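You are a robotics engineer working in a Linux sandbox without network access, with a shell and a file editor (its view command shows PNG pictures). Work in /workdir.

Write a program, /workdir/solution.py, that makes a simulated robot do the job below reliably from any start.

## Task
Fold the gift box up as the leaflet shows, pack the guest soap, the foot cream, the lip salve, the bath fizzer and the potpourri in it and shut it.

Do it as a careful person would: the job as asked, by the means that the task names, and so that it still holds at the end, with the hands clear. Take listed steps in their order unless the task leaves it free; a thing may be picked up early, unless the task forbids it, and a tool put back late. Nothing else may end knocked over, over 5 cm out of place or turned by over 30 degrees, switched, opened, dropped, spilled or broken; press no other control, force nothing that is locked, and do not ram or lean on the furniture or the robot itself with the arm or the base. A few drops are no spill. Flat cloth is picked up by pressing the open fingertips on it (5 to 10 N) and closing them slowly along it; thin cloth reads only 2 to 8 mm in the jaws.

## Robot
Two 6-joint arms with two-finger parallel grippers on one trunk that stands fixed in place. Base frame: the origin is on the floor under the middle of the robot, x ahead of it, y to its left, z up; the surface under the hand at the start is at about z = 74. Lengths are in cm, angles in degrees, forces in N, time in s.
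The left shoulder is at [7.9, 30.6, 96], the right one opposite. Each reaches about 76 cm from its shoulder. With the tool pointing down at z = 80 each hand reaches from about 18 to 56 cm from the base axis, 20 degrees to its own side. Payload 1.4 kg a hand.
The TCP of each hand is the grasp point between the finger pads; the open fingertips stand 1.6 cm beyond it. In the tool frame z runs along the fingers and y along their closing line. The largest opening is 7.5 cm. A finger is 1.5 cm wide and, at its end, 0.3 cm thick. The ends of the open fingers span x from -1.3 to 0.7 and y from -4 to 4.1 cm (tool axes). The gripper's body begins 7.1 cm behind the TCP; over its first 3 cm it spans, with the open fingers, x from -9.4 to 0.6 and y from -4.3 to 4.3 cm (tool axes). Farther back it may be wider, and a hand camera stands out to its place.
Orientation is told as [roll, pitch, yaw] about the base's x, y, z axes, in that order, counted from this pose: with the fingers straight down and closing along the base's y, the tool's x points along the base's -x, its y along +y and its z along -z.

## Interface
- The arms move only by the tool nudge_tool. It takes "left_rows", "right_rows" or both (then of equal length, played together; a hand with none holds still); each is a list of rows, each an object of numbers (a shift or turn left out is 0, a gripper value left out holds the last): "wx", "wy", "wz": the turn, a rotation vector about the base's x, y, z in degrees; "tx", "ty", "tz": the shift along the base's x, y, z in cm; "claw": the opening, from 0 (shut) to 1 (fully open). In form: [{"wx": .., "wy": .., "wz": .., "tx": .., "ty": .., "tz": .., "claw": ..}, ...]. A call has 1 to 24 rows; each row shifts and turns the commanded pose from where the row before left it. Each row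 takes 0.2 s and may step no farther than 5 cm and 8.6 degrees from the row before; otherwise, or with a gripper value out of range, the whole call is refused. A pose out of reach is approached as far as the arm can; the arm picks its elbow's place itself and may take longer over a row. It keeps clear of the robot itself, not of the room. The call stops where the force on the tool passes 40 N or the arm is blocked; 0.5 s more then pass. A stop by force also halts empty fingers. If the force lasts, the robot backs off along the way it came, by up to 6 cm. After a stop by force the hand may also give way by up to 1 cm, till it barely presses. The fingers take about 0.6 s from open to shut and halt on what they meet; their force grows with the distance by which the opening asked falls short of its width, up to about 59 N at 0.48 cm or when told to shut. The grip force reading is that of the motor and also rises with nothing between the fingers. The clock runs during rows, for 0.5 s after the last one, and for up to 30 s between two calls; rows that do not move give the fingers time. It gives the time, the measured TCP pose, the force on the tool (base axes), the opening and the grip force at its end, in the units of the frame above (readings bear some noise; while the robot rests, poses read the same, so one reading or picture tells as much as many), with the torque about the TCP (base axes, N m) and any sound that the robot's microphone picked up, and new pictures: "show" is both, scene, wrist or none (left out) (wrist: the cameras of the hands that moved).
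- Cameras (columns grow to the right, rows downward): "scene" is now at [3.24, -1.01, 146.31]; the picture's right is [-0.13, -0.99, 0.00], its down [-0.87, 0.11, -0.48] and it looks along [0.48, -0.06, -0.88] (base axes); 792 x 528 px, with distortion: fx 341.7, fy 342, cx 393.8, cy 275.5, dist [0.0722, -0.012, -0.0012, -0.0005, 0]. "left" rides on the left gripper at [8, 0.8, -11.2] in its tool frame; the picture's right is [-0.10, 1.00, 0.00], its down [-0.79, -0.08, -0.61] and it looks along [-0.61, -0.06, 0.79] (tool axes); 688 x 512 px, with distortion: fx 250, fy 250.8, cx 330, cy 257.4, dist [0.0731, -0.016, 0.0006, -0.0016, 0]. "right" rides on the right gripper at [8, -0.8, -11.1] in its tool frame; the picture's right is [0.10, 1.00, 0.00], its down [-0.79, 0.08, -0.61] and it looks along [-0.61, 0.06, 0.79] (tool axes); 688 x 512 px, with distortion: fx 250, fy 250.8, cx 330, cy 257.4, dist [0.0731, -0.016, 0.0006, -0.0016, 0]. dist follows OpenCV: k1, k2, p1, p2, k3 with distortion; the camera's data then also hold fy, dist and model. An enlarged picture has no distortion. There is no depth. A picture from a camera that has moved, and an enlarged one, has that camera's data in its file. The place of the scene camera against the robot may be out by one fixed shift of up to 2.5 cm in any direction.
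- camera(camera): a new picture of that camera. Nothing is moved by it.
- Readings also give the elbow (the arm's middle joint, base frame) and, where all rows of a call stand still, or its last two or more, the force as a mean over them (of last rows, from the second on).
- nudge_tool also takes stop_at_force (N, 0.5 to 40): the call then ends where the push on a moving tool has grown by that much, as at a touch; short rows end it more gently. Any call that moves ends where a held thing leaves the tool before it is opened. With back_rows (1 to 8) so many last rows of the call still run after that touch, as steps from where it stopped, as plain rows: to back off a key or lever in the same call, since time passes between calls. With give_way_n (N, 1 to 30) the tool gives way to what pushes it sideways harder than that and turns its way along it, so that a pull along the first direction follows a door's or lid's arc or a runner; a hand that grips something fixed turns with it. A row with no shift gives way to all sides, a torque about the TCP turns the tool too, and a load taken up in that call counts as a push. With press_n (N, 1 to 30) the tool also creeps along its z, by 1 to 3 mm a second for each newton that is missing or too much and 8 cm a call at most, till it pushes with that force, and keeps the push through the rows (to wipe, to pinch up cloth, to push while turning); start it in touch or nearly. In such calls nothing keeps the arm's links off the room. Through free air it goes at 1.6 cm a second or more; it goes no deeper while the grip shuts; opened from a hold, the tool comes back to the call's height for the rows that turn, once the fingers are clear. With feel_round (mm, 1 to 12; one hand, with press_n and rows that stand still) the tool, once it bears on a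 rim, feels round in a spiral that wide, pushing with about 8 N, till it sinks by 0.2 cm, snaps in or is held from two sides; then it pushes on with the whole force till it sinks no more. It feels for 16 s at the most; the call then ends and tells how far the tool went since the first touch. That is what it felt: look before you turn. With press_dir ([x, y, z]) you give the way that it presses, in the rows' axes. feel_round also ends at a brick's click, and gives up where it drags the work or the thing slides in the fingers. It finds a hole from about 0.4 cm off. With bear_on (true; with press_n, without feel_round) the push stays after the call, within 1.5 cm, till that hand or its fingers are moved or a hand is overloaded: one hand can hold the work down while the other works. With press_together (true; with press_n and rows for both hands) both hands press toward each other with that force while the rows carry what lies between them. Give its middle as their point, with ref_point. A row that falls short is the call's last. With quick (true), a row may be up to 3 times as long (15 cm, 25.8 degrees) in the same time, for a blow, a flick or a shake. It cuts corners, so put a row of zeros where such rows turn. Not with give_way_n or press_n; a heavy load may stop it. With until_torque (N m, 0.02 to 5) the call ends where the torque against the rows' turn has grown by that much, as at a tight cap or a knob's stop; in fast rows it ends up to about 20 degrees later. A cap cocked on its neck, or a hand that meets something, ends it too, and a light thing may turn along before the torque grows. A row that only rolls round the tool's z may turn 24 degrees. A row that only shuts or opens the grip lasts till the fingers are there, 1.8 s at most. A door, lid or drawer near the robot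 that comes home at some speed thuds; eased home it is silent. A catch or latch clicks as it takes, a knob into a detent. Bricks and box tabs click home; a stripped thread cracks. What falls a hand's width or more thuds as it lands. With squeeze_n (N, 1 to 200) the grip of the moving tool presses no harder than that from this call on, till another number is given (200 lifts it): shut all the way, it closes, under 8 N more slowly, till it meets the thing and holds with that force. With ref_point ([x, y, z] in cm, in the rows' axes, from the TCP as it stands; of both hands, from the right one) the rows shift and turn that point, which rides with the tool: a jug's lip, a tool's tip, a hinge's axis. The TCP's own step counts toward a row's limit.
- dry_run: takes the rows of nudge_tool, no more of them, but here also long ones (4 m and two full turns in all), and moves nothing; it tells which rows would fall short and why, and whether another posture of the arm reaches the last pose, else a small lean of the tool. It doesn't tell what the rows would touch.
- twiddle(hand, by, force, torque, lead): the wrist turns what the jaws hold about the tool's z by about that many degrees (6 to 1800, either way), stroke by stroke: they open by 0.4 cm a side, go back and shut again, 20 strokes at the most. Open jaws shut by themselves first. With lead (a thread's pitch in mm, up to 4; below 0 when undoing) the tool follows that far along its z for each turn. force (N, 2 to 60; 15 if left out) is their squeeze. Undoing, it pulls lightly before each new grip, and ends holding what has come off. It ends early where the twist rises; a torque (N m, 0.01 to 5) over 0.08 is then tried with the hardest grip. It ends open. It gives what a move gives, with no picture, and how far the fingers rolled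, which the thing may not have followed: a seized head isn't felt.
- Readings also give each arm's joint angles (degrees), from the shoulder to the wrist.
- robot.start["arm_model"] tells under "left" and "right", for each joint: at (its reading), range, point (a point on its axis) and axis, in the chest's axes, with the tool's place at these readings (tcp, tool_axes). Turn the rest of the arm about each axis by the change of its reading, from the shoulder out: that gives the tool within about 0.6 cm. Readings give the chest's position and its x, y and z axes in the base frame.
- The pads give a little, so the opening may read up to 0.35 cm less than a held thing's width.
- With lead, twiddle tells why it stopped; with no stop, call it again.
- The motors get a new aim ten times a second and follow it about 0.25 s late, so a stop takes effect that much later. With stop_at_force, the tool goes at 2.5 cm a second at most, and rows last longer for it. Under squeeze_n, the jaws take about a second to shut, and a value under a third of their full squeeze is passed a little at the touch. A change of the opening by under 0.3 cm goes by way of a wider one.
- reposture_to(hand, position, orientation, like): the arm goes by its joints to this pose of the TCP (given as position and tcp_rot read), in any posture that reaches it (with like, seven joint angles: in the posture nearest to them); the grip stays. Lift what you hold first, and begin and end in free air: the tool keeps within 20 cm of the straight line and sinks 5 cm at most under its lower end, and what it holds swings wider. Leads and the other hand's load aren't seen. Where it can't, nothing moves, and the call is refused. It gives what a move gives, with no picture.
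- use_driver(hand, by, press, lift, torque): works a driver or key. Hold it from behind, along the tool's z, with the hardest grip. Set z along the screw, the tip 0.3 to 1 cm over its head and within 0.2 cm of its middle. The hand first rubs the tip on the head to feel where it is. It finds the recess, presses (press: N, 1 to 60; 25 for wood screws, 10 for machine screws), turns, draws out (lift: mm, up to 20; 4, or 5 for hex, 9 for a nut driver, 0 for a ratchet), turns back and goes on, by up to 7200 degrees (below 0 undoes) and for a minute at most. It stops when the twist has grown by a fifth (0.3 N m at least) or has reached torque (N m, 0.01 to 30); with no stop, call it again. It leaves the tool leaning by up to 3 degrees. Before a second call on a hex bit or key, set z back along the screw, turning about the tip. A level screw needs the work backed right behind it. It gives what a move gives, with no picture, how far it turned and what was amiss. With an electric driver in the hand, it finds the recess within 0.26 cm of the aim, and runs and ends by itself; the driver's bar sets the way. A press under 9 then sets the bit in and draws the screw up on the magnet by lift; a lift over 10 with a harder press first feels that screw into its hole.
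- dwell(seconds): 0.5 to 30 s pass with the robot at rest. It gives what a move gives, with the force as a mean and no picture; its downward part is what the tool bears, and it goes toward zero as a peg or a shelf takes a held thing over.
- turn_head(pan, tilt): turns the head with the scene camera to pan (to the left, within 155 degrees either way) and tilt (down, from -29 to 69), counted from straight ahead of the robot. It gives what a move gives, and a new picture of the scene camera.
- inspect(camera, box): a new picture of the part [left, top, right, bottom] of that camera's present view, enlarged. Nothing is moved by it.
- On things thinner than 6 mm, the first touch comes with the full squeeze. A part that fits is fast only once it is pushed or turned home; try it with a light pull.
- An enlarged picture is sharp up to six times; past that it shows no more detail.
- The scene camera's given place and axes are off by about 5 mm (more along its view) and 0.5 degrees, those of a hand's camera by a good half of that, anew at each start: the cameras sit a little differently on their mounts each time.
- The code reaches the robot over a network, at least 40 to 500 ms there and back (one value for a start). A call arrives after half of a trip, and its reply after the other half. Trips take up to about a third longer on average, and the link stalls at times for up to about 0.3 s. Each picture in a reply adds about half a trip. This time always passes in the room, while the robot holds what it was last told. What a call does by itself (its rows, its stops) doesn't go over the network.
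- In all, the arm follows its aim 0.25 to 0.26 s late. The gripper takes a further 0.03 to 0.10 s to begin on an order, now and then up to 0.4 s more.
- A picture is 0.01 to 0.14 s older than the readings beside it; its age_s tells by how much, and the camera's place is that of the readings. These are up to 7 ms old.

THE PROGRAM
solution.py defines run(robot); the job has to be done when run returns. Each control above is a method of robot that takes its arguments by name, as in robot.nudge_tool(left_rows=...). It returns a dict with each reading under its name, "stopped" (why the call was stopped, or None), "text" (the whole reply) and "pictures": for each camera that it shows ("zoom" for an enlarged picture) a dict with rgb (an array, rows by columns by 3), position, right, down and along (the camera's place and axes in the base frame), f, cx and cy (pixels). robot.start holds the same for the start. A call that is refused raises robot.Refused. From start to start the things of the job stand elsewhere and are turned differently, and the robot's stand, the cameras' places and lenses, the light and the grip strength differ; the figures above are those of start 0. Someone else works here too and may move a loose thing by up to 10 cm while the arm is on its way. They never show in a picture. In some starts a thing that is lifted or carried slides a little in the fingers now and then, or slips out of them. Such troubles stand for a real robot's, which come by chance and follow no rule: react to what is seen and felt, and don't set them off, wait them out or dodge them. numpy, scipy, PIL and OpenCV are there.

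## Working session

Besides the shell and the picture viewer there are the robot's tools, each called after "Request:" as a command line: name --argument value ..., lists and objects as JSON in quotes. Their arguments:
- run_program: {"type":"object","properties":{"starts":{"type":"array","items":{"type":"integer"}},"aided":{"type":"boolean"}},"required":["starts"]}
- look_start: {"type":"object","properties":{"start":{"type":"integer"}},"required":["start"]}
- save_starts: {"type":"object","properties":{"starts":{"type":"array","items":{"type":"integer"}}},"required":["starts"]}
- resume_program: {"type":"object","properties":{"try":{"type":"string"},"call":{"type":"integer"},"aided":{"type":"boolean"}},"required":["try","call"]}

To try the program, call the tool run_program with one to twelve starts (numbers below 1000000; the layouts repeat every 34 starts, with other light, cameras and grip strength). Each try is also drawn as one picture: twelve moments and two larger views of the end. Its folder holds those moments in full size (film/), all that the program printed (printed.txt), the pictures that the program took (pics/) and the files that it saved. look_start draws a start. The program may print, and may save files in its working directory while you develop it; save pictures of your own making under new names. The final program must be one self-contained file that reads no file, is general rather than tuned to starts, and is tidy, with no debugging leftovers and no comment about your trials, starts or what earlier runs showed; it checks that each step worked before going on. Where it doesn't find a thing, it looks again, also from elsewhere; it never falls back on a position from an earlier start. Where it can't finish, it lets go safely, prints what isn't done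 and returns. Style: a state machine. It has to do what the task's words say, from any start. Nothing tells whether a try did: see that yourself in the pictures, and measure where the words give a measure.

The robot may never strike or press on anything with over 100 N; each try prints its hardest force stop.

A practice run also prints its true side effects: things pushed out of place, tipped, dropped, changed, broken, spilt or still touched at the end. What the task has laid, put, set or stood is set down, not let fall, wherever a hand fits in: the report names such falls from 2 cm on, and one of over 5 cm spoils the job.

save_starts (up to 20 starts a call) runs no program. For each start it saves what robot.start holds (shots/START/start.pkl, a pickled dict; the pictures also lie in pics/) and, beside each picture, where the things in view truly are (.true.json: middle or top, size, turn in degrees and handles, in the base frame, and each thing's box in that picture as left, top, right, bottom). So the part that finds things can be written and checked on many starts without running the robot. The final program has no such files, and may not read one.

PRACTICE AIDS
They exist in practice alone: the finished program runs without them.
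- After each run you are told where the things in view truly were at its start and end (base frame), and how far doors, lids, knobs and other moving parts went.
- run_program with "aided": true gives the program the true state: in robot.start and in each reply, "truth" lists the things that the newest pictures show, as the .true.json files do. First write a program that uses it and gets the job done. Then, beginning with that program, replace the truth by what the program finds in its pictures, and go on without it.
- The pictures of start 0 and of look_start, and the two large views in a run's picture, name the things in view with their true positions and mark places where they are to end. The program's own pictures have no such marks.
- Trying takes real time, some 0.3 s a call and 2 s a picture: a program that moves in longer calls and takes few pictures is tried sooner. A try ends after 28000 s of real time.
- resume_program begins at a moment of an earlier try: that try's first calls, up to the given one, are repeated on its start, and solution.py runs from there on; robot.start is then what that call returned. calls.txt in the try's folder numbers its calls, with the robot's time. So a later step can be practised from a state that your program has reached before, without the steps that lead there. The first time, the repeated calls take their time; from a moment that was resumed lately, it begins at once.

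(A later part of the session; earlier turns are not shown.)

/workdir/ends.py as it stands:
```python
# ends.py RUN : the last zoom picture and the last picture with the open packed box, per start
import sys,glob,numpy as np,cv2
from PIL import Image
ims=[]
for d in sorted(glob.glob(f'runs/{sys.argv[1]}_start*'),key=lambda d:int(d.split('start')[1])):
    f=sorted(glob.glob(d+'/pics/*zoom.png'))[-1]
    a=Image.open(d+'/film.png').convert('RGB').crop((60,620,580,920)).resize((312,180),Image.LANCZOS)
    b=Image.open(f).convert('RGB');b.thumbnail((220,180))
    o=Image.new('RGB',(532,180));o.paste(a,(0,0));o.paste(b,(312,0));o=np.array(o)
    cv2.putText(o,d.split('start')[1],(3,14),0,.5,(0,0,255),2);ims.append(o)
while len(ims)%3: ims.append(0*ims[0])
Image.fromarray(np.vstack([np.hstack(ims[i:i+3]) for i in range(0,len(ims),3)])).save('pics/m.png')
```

```bash
cd /workdir && python3 ends.py 089 && ls runs | tail -15 && wc -l *.py && cmp solution.py old/sol_1040.py && echo same
```

```text
086_start56
087_start56
088_start56
089_start30
089_start31
089_start32
089_start33
089_start68
089_start75
089_start76
089_start78
089_start80
089_start82
089_start84
089_start86
   126 bench.py
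     3 build.py
   123 dev.py
    14 dm.py
     6 ed.py
    12 ends.py
   323 folding.py
   384 job.py
     5 kin.py
    81 mock.py
    14 mont.py
   322 motion.py
   228 packing.py
    11 pl.py
   352 sight.py
  1729 solution.py
    15 st.py
    14 t.py
    24 tm.py
    10 tp.py
    12 vis.py
  3808 total
same
```

```bash
cd /workdir && cat packing.py
```

```text
from bench import *


# ---------------------------------------------------------------- the things to pack

GRIP_HEIGHT = .35


class Grip:
    """A way to hold an item: the fingers lean toward the heading, and the jaws close across it."""

    def __init__(self, item, across, lean):
        self.item, self.across, self.lean = item, across, lean
        self.width = item.size[1 if across % 180 == 0 else 0]
        self.rise = UP * (GRIP_HEIGHT + .9 * sind(lean))

    def axes(self, heading):
        way = between(X, Y, heading)
        return tool_axes(between(-UP, way, self.lean), -way)

    def hand_room(self, spots, heading, opening, obstacles):
        """For each spot, how far the nearest obstacle is from the fingers and the camera."""
        points = (obstacles - (spots + self.rise)[:, None]) @ self.axes(heading)
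        x, y, height = points[..., 0], abs(points[..., 1]), -points[..., 2]
        fingers = np.maximum.reduce([-height, x - .95, (-1 - .9 * height - x) * .74,
                                     y - np.minimum(opening / 2 + .3 + .025 * height ** 2, 4.8)])
        return np.minimum(fingers, np.linalg.norm(points - CAMERA, axis=-1) - 2.8).min(1)

    def item_room(self, spots, heading, obstacles):
        """For each spot, how far the nearest obstacle is from the item."""
        points = ((obstacles - spots[:, None]) @ turn(UP * (heading - self.across)))[..., :2]
        if self.item.round:
            return np.linalg.norm(points, axis=-1).min(1) - self.width / 2
        return (abs(points) - self.item.size[:2] / 2).max(-1).min(1)


class Packing(Bench):
    """Finds, picks up and sets down the five items."""

    def seek(self, item):
        """Look for an item where it was, then all round with the arms out of the way, and at last for a part of it."""
        if item.centre is not None and self.spot_in(item, self.eyes.close(item.centre[None], 65), item.centre):
            return
        self.park()
        if not any(item.find(self.eyes.wide(pan), slack=slack) for slack in (.8, 1.6) for pan in PANS):
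            raise Trouble(f'the {item.name} is not to be seen')

    def spot_in(self, item, picture, near):
        """Find an item in the box, where a wall may hide a part of it, or on the table."""
        return self.over_base(near) and item.find(picture, TABLE + CARD, near, 4, 1.3) or item.find(picture, TABLE, near)

    def over_base(self, point):
        return abs(self.box.local(point)[:2]).max() < HALF_WIDTH

    def is_packed(self, item):
        """Whether it lies in the box, clear of where the wings and the flap come down."""
        rim = self.box.local(item.rim())
        return abs(rim[:, 0]).max() < 7.9 + item.leeway and abs(rim[:, 1] - .65).max() < 8.05 + item.leeway

    def obstacles(self, item):
        """Points on the other items and on those parts of the card that stand up."""
        card = self.box.at(Shape(self.angles).surface())
        others = [other.centre + (other.rim() - other.centre) * share + UP * z
                  for other in self.items if other is not item for share, z in ((1, 1), (1, other.size[2]), (.5, other.size[2]))]
        return np.concatenate([card[card[:, 2] > TABLE + 1], *others])

    def plan(self, arm, item, spots, costs, lengthwise, leans, room):
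        """The best grip, its heading, and the spot and heading for setting down, or None."""
        obstacles, picks = np.vstack([self.obstacles(item), self.leaflet]), []
        acrosses = [0] if item.round else [0, 180] if item.size[0] > 6.2 else [0, 90, 180, 270]
        for across, lean in itertools.product(acrosses, leans):
            grip = Grip(item, across, lean)
            for skew in range(0, 360, 15) if item.round else (0, -12, 12, -24, 24):
                heading = item.yaw + across + skew
                straight = between(X, Y, heading) @ arm.outward(item.centre)
                free = grip.hand_room(item.centre[None], heading, grip.width + 1.6, obstacles)[0]
                if straight > -.3 and free > -.4:
                    cost = lean / 60 - straight / 2 - min(free, 1.2) + grip.width / 5 + (0 if item.round else abs(skew) / 15)
                    picks.append((cost, heading, grip))
        settings = {}
        for spare, (_, heading, grip) in itertools.product((1.5, 0), sorted(picks, key=lambda pick: pick[0])):
            if arm.reaches(item.centre + grip.rise, grip.axes(heading), spare):
                if grip not in settings:
                    settings[grip] = self.setting(arm, grip, spots, costs, lengthwise, room, obstacles)
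                if settings[grip]:
                    return grip, heading, *settings[grip]
        return None

    def setting(self, arm, grip, spots, costs, lengthwise, room, obstacles):
        """The best spot and heading for setting an item down from this grip, or None."""
        obstacles = obstacles[((obstacles > spots.min(0) - 18) & (obstacles < spots.max(0) + 18)).all(1)]
        obstacles = np.vstack([obstacles, ZERO])
        headings = np.arange(0, 360, 15) if lengthwise is None else bearing(lengthwise) + grip.across + np.array([0, 180])
        choices = []
        for heading in headings:
            straight = between(X, Y, heading) @ arm.outward(spots.mean(0))
            if straight > (.6 if lengthwise is None else -.2):
                free = np.minimum(grip.item_room(spots, heading, obstacles[obstacles[:, 2] < TABLE + 9]),
                                  grip.hand_room(spots, heading, grip.width + .6, obstacles))
                choices += [(cost - min(gap, room) - straight, heading, spot)
                            for spot, cost, gap in zip(spots, costs, free) if gap > room / 3 - .3]
        for _, heading, spot in sorted(choices, key=lambda choice: choice[0])[:150]:
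            if arm.reaches(spot + grip.rise, grip.axes(heading)):
                return spot, heading
        return None

    def transfer(self, arm, grip, heading, spot, last_heading):
        """Pick an item up and set it down."""
        item, seen, obstacles = grip.item, grip.item.centre, self.obstacles(grip.item)
        if not self.straddle(arm, grip, heading, obstacles):
            self.rise(arm, 9)
            return
        self.move({arm: [Aim(width=0)] + 5 * [STAY]}, squeeze_n=20)
        if abs(arm.opening - item.size[2]) < .4 and item.round:
            self.lay_flat(arm, item)
        self.check_grip(arm, grip.width - .7 if item.round else 1.5, grip.width + 1, item.name)
        try:
            self.move({arm: [Aim(arm.tip + 2 * UP)]}, step=1)
            self.set_down(arm, grip, spot, last_heading, obstacles)
        except Trouble:
            if arm.holds:
                self.set_down(arm, grip, seen, heading, obstacles)
            raise

    def straddle(self, arm, grip, heading, obstacles):
        """Lower the open jaws round an item, as long as the hand's camera shows it where it had been seen."""
        item, opening, way = grip.item, grip.width + 1.6, between(X, Y, heading)
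        room = grip.hand_room(item.centre[None], heading, opening, np.vstack([obstacles, self.leaflet]))[0]
        self.fly(arm, item.centre + 8 * UP, grip.axes(heading), min(OPEN, opening + np.clip(room, -.6, 1.6)), obstacles)
        for high, low, step, trusted in ((6, 2.5, 2, 2), (2.5, 0, .7, 0)):
            seen, yaw = item.centre, item.yaw
            found = self.spot_in(item, self.eyes.hand(arm), seen)
            shift, spin = item.centre - seen, 0 if item.round else (item.yaw - yaw + 45) % 90 - 45
            if max(np.linalg.norm(shift) / 2, abs(spin) / 12, 0 if found else 1.5) > 1 + item.doubts:
                item.doubts += 1
                return False
            item.centre = item.centre - way * (shift @ way - np.clip(shift @ way, -trusted, trusted))
            tip, heading = item.centre + grip.rise, heading + spin
            self.move({arm: [Aim(tip + high * UP, grip.axes(heading)), Aim(tip + low * UP)]}, step=step)
            if arm.seen_tip[2] - arm.tip[2] > 1.1:
                raise Trouble(f'the fingers do not get down to the {item.name}')
        item.doubts = 0
        return True

    def lay_flat(self, arm, item):
        """Tip over a disc that stands on its edge in the jaws, so that the face in view comes up."""
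        way = arm.R[:, 1] * np.sign(arm.R[:, 1] @ arm.tip)
        self.move({arm: [Aim(arm.tip + .7 * UP, turn(45 * np.cross(UP, way)) @ arm.R)]}, swing=4)
        self.release(arm, 5, 6)
        raise Trouble(f'the {item.name} stood on its edge')

    def draw_in(self, arm, item):
        """Slide an item that no grip gets at toward the shoulder, with the fingertips hooked over its top edge."""
        def hook():
            rim = item.rim()
            normals = map(unit, np.cross(np.roll(rim, -1, 0) - np.roll(rim, 1, 0), UP))
            behind = [point + 1.5 * normal + 1.3 * UP for point, normal in zip(rim, normals) if normal @ way > .45]
            for tip, lean in itertools.product(sorted(behind, key=lambda tip: abs((tip - item.centre) @ inward)), range(30, 60, 4)):
                R = tool_axes(between(-UP, way, lean), inward)
                if arm.reaches(tip, R, 0):
                    return tip, R
            raise Trouble(f'the {item.name} is out of reach')

        way = arm.outward(item.centre)
        inward, pull = np.cross(way, UP) * arm.side, way * np.clip((item.centre - arm.chain.root) @ way - 60, 5, 10)
        tip, R = hook()
        self.fly(arm, tip + 4.5 * UP, R, 0, self.obstacles(item))
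        item.find(self.eyes.hand(arm), TABLE, item.centre, 2)
        tip, R = hook()
        self.move({arm: [Aim(tip + 2 * UP, R), Aim(tip), Aim(force=-2 * UP), Aim(tip - pull)]}, step=.5)
        item.centre = item.centre - pull
        self.rise(arm, 9)

    def set_down(self, arm, grip, spot, heading, obstacles):
        """Bring the held item to the spot, making up for where it sits in the jaws, and let go once it stands."""
        item, tip, R = grip.item, spot + grip.rise, grip.axes(heading)
        self.fly(arm, tip + UP * (7.5 if self.over_base(spot) else 2), R, 0, obstacles, (item.size[0] - 4) / 2)
        slide = ZERO
        if grip.lean <= 25 and item.find(self.eyes.hand(arm), arm.seen_tip[2] - grip.rise[2], arm.seen_tip, 3):
            way = between(X, Y, heading)
            slide = way * np.clip((item.centre - arm.seen_tip) @ way, -2, 2)
        tip = tip - slide
        self.move({arm: [Aim(arm.tip - slide), Aim(tip + 1.5 * UP)]}, step=1.2)
        self.move({arm: [Aim(tip), Aim(force=-2 * UP), STAY, Aim(force=ZERO)]}, step=.4)
        arm.holds = False
        self.move({arm: [Aim(width=arm.opening + 1.1), STAY, STAY, STAY, Aim(tip + 3 * UP)]}, step=1)
        item.centre, item.yaw = spot, heading - grip.across
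        self.rise(arm, 9)

    def fly(self, arm, tip, R, width, obstacles, hang=0):
        """Travel to a pose in front of the leaflet, and no higher than it takes to clear what lies on the way."""
        def drawn_in(point):
            way = arm.outward(point)
            return point - way * max(0, point[0] - CLEAR_AHEAD) / way[0]

        def raised(point):
            return np.r_[point[:2], max(level, point[2])]

        poses = [arm.chain.forward(q)[:2] for q in np.linspace(arm.q, arm.chain.posture(tip, R)[0], 14)[1:-1]]
        poses += [(drawn_in(at), turned) for at, turned in poses]
        level = max(obstacles[np.linalg.norm((obstacles - at - turned @ part)[:, :2], axis=1) < 6.5, 2].max(initial=TABLE)
                    - (turned @ part)[2] + below for at, turned in poses for part, below in ((ZERO, 2.8 + hang), (CAMERA, 4)))
        if np.linalg.norm(raised(drawn_in(arm.tip)) - arm.tip) > .1:
            self.move({arm: [Aim(raised(arm.tip)), Aim(raised(drawn_in(arm.tip)))]}, step=2.5)
        self.travel({arm: Aim(raised(drawn_in(tip)), R, width)})
        if np.linalg.norm(arm.tip - tip) > .1:
            self.move({arm: [Aim(raised(tip)), Aim(tip)]}, step=2.5)

    def set_aside(self, arm, item, spots):
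        """Move an item to the nearest free one of these spots on the table."""
        costs = np.linalg.norm(spots - item.centre, axis=1) / 15
        plan = len(spots) and self.plan(arm, item, spots, costs, None, (0, 10, 20, 25, 30, 35, 40, 44, 48), 3.5)
        if plan:
            self.transfer(arm, *plan)
        elif item.centre[0] > self.edge + 25:
            self.draw_in(arm, item)
        else:
            raise Trouble(f'no way to move the {item.name}')

    def plan_packing(self, item):
        spots = grid(np.arange(-6, 6.1, .5), np.arange(-6, 6.1, .5), 0) + item.spot % .5
        half = item.size[:2] / 2 if item.lengthwise is not Y else item.size[1::-1] / 2
        spots = spots[(abs(spots[:, :2] - [.2, .4]) + half < 6.95).all(1)]
        lengthwise = None if item.round else self.box.axes @ item.lengthwise
        off = np.linalg.norm(spots - item.spot, axis=1)
        plans = (self.plan(self.fore, item, self.box.at(spots[off < reach]), .6 * off[off < reach], lengthwise, (10, 15, 20, 25), .8)
                 for reach in (.8, 1.6, 15))
        return next(filter(None, plans), None)
```

View /workdir/pics/m.png

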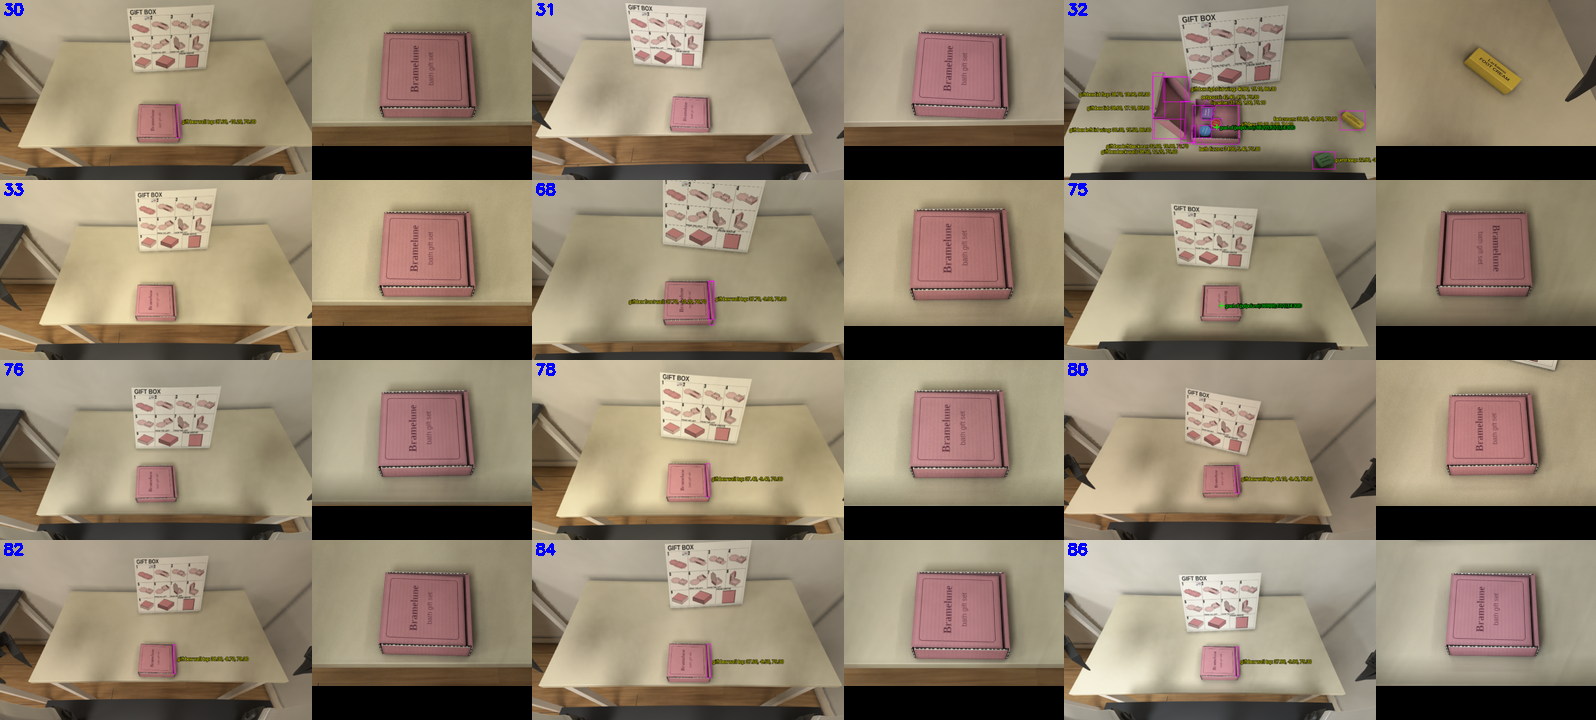

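```bash
cd /workdir && cat motion.py
```

```text
"""Folds the gift box, packs it and shuts it. Lengths are in cm, angles in degrees, forces in N."""
import contextlib
import itertools
import re

import cv2
import numpy as np
from scipy.ndimage import map_coordinates
from scipy.optimize import least_squares
from scipy.spatial.distance import cdist
from scipy.spatial.transform import Rotation

X, Y, UP = np.eye(3)
ZERO = np.zeros(3)
TOOL_DOWN = np.diag([-1., 1., -1.])
TIP = np.array([-0.3, 0., 1.6])
CAMERA = np.array([8.3, 0., -12.8])
OPEN = 7.5
TRUNK, CLEAR_AHEAD = 19.5, 45
JOINTS = [0, 1, 3, 4, 5, 6]
LEAST_ELBOW = 34
JOINT_STIFFNESS = np.array([80., 80., 80., 10., 10., 10.])
JOINT_LAG = np.array([.23, .58, .54, .42, .42, .4])
JOINT_SAG = np.array([0., 0., .2, -.12, 0., 0.])
ARM_ERRORS = np.array([.7, 1, 1, 2.5, 1.5, 2.5, 1.2, 1.2, 1.2, .5, .5, .3, .3, .3])


class Trouble(Exception):
    """A step did not go as planned."""


def unit(vector):
    return np.asarray(vector, float) / np.linalg.norm(vector)


def turn(vector):
    """Rotation matrix of a rotation vector."""
    return Rotation.from_rotvec(np.radians(vector)).as_matrix()


def turn_of(matrix):
    return np.degrees(Rotation.from_matrix(matrix).as_rotvec())


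def cosd(angle):
    return np.cos(np.radians(angle))


def sind(angle):
    return np.sin(np.radians(angle))


def bearing(vector):
    return np.degrees(np.arctan2(vector[1], vector[0]))


def between(first, second, angle):
    """The first of two axes turned toward the second."""
    return first * cosd(angle) + second * sind(angle)


def grid(xs, ys, z):
    return np.array([(x, y, z) for x in xs for y in ys], float)


def tool_axes(along, camera_side):
    """Tool orientation with the fingers along one vector and the hand camera toward the other."""
    z = unit(along)
    x = unit(camera_side - z * (z @ camera_side))
    return np.column_stack([x, np.cross(z, x), z])


# ---------------------------------------------------------------- moving

class Chain:
    """Kinematics of one arm, given by its joints' axes and its fingertips in one posture."""

    def __init__(self, q, points, axes, tip, R, limits):
        self.q, self.points, self.axes, self.tip, self.R, self.limits = q, points, axes, tip, R, limits
        self.cross = [np.cross(np.eye(3), axis) for axis in axes]
        self.root = points[0]

    def corrected(self, errors):
        """The chain with offsets of its six joints, a shift and a tilt of its root and a shift of its fingertips."""
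        offsets, shift, tilt, tip_shift = np.split(errors, [6, 9, 11])
        tilt = turn([*tilt, 0])
        points = self.root + shift + (np.vstack([self.points, self.tip + self.R @ tip_shift]) - self.root) @ tilt.T
        return Chain(self.q - offsets, points[:6], self.axes @ tilt.T, points[6], tilt @ self.R, self.limits)

    def forward(self, q):
        """Fingertip, tool axes, and each joint's axis and place."""
        R, shift, axes, points = np.eye(3), ZERO, [], []
        for axis, point, K, angle in zip(self.axes, self.points, self.cross, np.radians(q - self.q)):
            axes.append(R @ axis)
            points.append(R @ point + shift)
            R = R @ (np.eye(3) + np.sin(angle) * K + (1 - np.cos(angle)) * K @ K)
            shift = points[-1] - R @ point
        return R @ self.tip + shift, R @ self.R, np.array(axes), np.array(points)

    def inverse(self, tip, R, q):
        """Joint angles near q for a pose, and how far it is missed. The place counts for more than the turn."""
        low, high = self.limits + [[2], [-2]]
        q = np.clip(q, low, high)
        for _ in range(50):
            at, turned, axes, points = self.forward(q)
            error = np.r_[tip - at, 3 * np.radians(turn_of(R @ turned.T))]
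            J = np.vstack([np.cross(axes, at - points).T, 3 * axes.T])
            for _ in range(2):
                step = np.degrees(np.linalg.solve(J.T @ J + .3 * np.eye(6), J.T @ error))
                J[:, ((q <= low) & (step < 0)) | ((q >= high) & (step > 0))] = 0
            if abs(step).max() < .02:
                break
            q = np.clip(q + step * min(1, 12 / abs(step).max()), low, high)
        return q, np.linalg.norm(error[:3]) + 4 * np.linalg.norm(error[3:])

    def posture(self, tip, R):
        """Like inverse, but from neutral postures."""
        return min((self.inverse(tip, R, np.array([bearing(tip - self.root), 30, 85, 50, 90, roll]))
                    for roll in (-60, 60)), key=lambda found: found[1])


class Arm:
    """One arm: the pose wanted of its fingertips, the command that yields it, and its readings."""

    def __init__(self, start, name):
        model, chest = start['arm_model'][name], np.array(start['chest position'])
        self.name, self.side = name, 1 if name == 'left' else -1
        limits = np.array(model['range'], float)[JOINTS].T
        limits[0, 2] = LEAST_ELBOW
        R = Rotation.from_matrix(np.array(model['tool_axes']).T).as_matrix()
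        self.told = self.chain = Chain(np.array(model['at'])[JOINTS], np.array(model['point'])[JOINTS] + chest,
                                       np.array([unit(axis) for axis in np.array(model['axis'])[JOINTS]]),
                                       model['tcp'] + chest + R @ TIP, R, limits)
        self.camera_shift, self.holds = ZERO, False
        self.read(start)
        self.width = min(OPEN, self.opening)
        self.halt()
        self.restart()

    def read(self, reply):
        self.told_R = Rotation.from_euler('xyz', reply[self.name + '_tcp_rot'], degrees=True).as_matrix() @ TOOL_DOWN
        self.told_tip = reply[self.name + '_position'] + self.told_R @ TIP
        self.seen_q = np.array(reply[self.name + '_joint angles'])[JOINTS]
        self.seen_tip, self.seen_R = self.chain.forward(self.seen_q)[:2]
        self.opening = reply[self.name + '_grip_width']

    def halt(self):
        """Take the measured pose as the commanded one, as the robot does at a stop."""
        self.command, self.drift = (self.told_tip - self.told_R @ TIP, self.told_R), 0

    def restart(self):
        """Take the measured pose as the wanted one."""
        self.q, self.tip, self.R = self.seen_q, self.seen_tip, self.seen_R
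        self.force, self.heading = ZERO, np.zeros(6)

    def calibrate(self, views):
        """Fit the chain's errors to true poses (joint angles, fingertip, tool axes). Tells whether they agree."""
        def misses(errors):
            chain = self.told.corrected(errors)
            poses = [(chain.forward(q), tip, R) for q, tip, R in views]
            return np.ravel([np.r_[(pose[0] - tip) / .12, turn_of(pose[1] @ R.T) / .3] for pose, tip, R in poses])

        if len(views) < 4:
            return False
        errors = least_squares(lambda e: np.r_[misses(e), e / ARM_ERRORS], 0 * ARM_ERRORS, loss='soft_l1', f_scale=2, max_nfev=12).x
        self.chain = self.told.corrected(errors)
        self.tip, self.R = self.chain.forward(self.q)[:2]
        return np.median(abs(misses(errors))) < 2.5

    def outward(self, point):
        """The level direction from the shoulder to a point."""
        return unit((point - self.chain.root) * [1, 1, 0])

    def reaches(self, tip, R, spare=1.5):
        """Whether the hand gets there with some reach to spare, clear of the robot's trunk."""
        if (tip + R @ CAMERA)[0] < TRUNK + 1 or (tip - 14 * R[:, 2])[0] < TRUNK + 4:
            return False
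        tip = tip + spare * self.outward(tip)
        return np.linalg.norm((tip - 20 * R[:, 2] - self.chain.root)[:2]) < 56 and self.chain.posture(tip, R)[1] < .06

    def row(self, q, width, force):
        """The row that brings the soft joints to q while the fingertips exert this force."""
        self.heading = np.clip(self.heading + (q - self.q) / .3, -1, 1)
        self.q = q
        tip, _, axes, points = self.chain.forward(q)
        spring = np.degrees(np.cross(axes, tip - points) @ force / 100 / JOINT_STIFFNESS)
        aim = np.clip(q + spring + JOINT_LAG * self.heading - JOINT_SAG, *(self.told.limits + [[.7], [-.7]]))
        tip, R = self.told.forward(aim)[:2]
        shift, spin = tip - R @ TIP - self.command[0], turn_of(R @ self.command[1].T)
        share = 1 / max(1, np.linalg.norm(shift) / 4.9, np.linalg.norm(spin) / 8.5)
        self.command = self.command[0] + share * shift, turn(share * spin) @ self.command[1]
        values = [*share * shift, *share * spin, np.clip(width / OPEN, 0, 1)]
        return dict(zip(('tx', 'ty', 'tz', 'wx', 'wy', 'wz', 'claw'), map(float, values)))

    def take_back(self, rows):
        """Take rows that were not played off the command."""
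        for row in rows[::-1]:
            shift, spin = np.reshape(list(row.values())[:6], (2, 3))
            self.command = self.command[0] - shift, turn(-spin) @ self.command[1]


class Aim:
    """A way point of one hand. What is left out stays as it is."""

    def __init__(self, tip=None, R=None, width=None, force=None):
        self.values = tip, R, width, force

    def resolve(self, arm):
        now = arm.tip, arm.R, arm.width, arm.force
        return [old if new is None else np.array(new, float) for new, old in zip(self.values, now)]


STAY = Aim()


class Body:
    """Moves the two arms."""

    def __init__(self, robot):
        self.robot, self.reply, self.heard = robot, robot.start, ''
        self.arms = [Arm(robot.start, name) for name in ('left', 'right')]

    def move(self, paths, step=2., swing=7., **options):
        """Straight lines through the way points {arm: [Aim, ...]}, at most step cm and swing degrees a row."""
        plan = {arm: [] for arm in paths}
        for aims in itertools.zip_longest(*paths.values(), fillvalue=STAY):
            goals = {arm: aim.resolve(arm) for arm, aim in zip(paths, aims)}
            count = max(max(np.linalg.norm(tip - arm.tip) / step, np.linalg.norm(turn_of(R @ arm.R.T)) / swing,
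                            np.linalg.norm(force - arm.force) / 4, 1) for arm, (tip, R, _, force) in goals.items())
            count = int(np.ceil(count - 1e-6))
            for arm, (tip, R, width, force) in goals.items():
                spin, q = turn_of(R @ arm.R.T), plan[arm][-1][0] if plan[arm] else arm.q
                for t in np.arange(1, count + 1) / count:
                    q = arm.chain.inverse(arm.tip + (tip - arm.tip) * t, turn(spin * t) @ arm.R, q)[0]
                    plan[arm].append((q, arm.width + (width - arm.width) * t, arm.force + (force - arm.force) * t))
                arm.tip, arm.R, arm.width, arm.force = tip, R, width, force
        self.send(plan, options)

    def travel(self, aims, **options):
        """Through free air by the joints, to {arm: Aim}, without dipping or swinging out to the back of the table."""
        goals = {arm: aim.resolve(arm) for arm, aim in aims.items()}
        ends = {arm: arm.chain.posture(*goal[:2])[0] for arm, goal in goals.items()}
        count = 2
        for arm, end in ends.items():
            poses = [arm.chain.forward(q)[:2] for q in np.linspace(arm.q, end, 9)]
            for (a, A), (b, B) in zip(poses, poses[1:]):
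                count = max(count, 8 * np.linalg.norm(b - a) / 3.8, 8 * np.linalg.norm(turn_of(B @ A.T)) / 7.5)
        plan = {arm: [] for arm in aims}
        for arm, (tip, R, width, _) in goals.items():
            floor, wall = min(arm.tip[2], tip[2]), max(arm.tip[0], tip[0], CLEAR_AHEAD)
            for q in np.linspace(arm.q, ends[arm], int(np.ceil(count)) + 1)[1:]:
                at, turned = arm.chain.forward(q)[:2]
                if at[2] < floor or at[0] > wall:
                    q = arm.chain.inverse(np.array([min(at[0], wall), at[1], max(at[2], floor)]), turned, q)[0]
                plan[arm].append((q, width, ZERO))
            arm.tip, arm.R, arm.width, arm.force = tip, R, width, ZERO
        self.send(plan, options)
        for arm in aims:
            if arm.drift or np.linalg.norm(arm.seen_tip - arm.chain.forward(arm.q)[0]) > 1.5 or abs(arm.seen_q - arm.q).max() > 4:
                self.realign(arm)

    def realign(self, arm):
        """Rows add up, and so does what they fall short: give the commanded pose outright."""
        position, R = arm.command
        angles = Rotation.from_matrix(R @ TOOL_DOWN).as_euler('xyz', degrees=True)
        with contextlib.suppress(self.robot.Refused):
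            self.hear(self.robot.reposture_to(hand=arm.name, position=position.tolist(), orientation=angles.tolist(),
                                              like=np.insert(arm.q, 2, 0).tolist()))
            arm.drift = 0
            self.check_stop([arm])

    def send(self, plan, options):
        """Play {arm: [(joint angles, width, force), ...]}. Card that slides off a finger which only pushes it is no reason to stop."""
        while any(plan.values()):
            rows = {arm: [arm.row(*step) for step in steps[:24]] for arm, steps in plan.items()}
            self.hear(self.robot.nudge_tool(**{arm.name + '_rows': rows[arm] for arm in rows}, **options))
            stop = self.reply['stopped'] or ''
            if 'left the tool' in stop and not any(arm.holds and arm.name + ' hand' in stop for arm in self.arms):
                count, done = max(map(len, plan.values())), int(re.search(r'\d+|$', stop)[0] or 24)
                plan = {arm: plan.get(arm, count * [(arm.q, arm.width, arm.force)]) for arm in self.arms}
                plan = {arm: steps + steps[-1:] for arm, steps in plan.items()}
            else:
                self.check_stop(rows)
                done = self.check_reach(rows)
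            plan = {arm: steps[done:] for arm, steps in plan.items()}

    def check_stop(self, arms):
        stop = self.reply['stopped']
        if stop:
            for arm in self.arms:
                arm.holds &= not ('left the tool' in stop and arm.name + ' hand' in stop)
            self.give_up(arms, stop)

    def check_reach(self, rows):
        """How many of the rows were played: one that falls short is the last. A little may be missing."""
        done = 24
        for key, arm in itertools.product(self.reply, rows):
            if key.startswith(arm.name + ' hand out of reach'):
                done = min(done, int(re.search(r'\d+|$', self.reply[key])[0] or 24))
                short = re.search(r'short by ([\d.]+) cm and ([\d.]+)', self.reply[key])
                arm.drift += .1 + float(short[1]) + float(short[2]) / 4 if short else 9
        for arm in rows:
            arm.take_back(rows[arm][done:])
        if any('out of reach' in key for key in self.reply) and any(arm.drift > 1.5 for arm in rows):
            self.give_up(rows, 'an arm falls short')
        return done

    def give_up(self, arms, reason):
        for arm in arms:
            arm.restart()
        raise Trouble(reason)

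    def wait(self, seconds):
        self.hear(self.robot.dwell(seconds=seconds))

    def hear(self, reply):
        self.reply = reply
        self.heard += reply.get('heard') or ''
        for arm in self.arms:
            arm.read(reply)
            if reply['stopped']:
                arm.halt()
```

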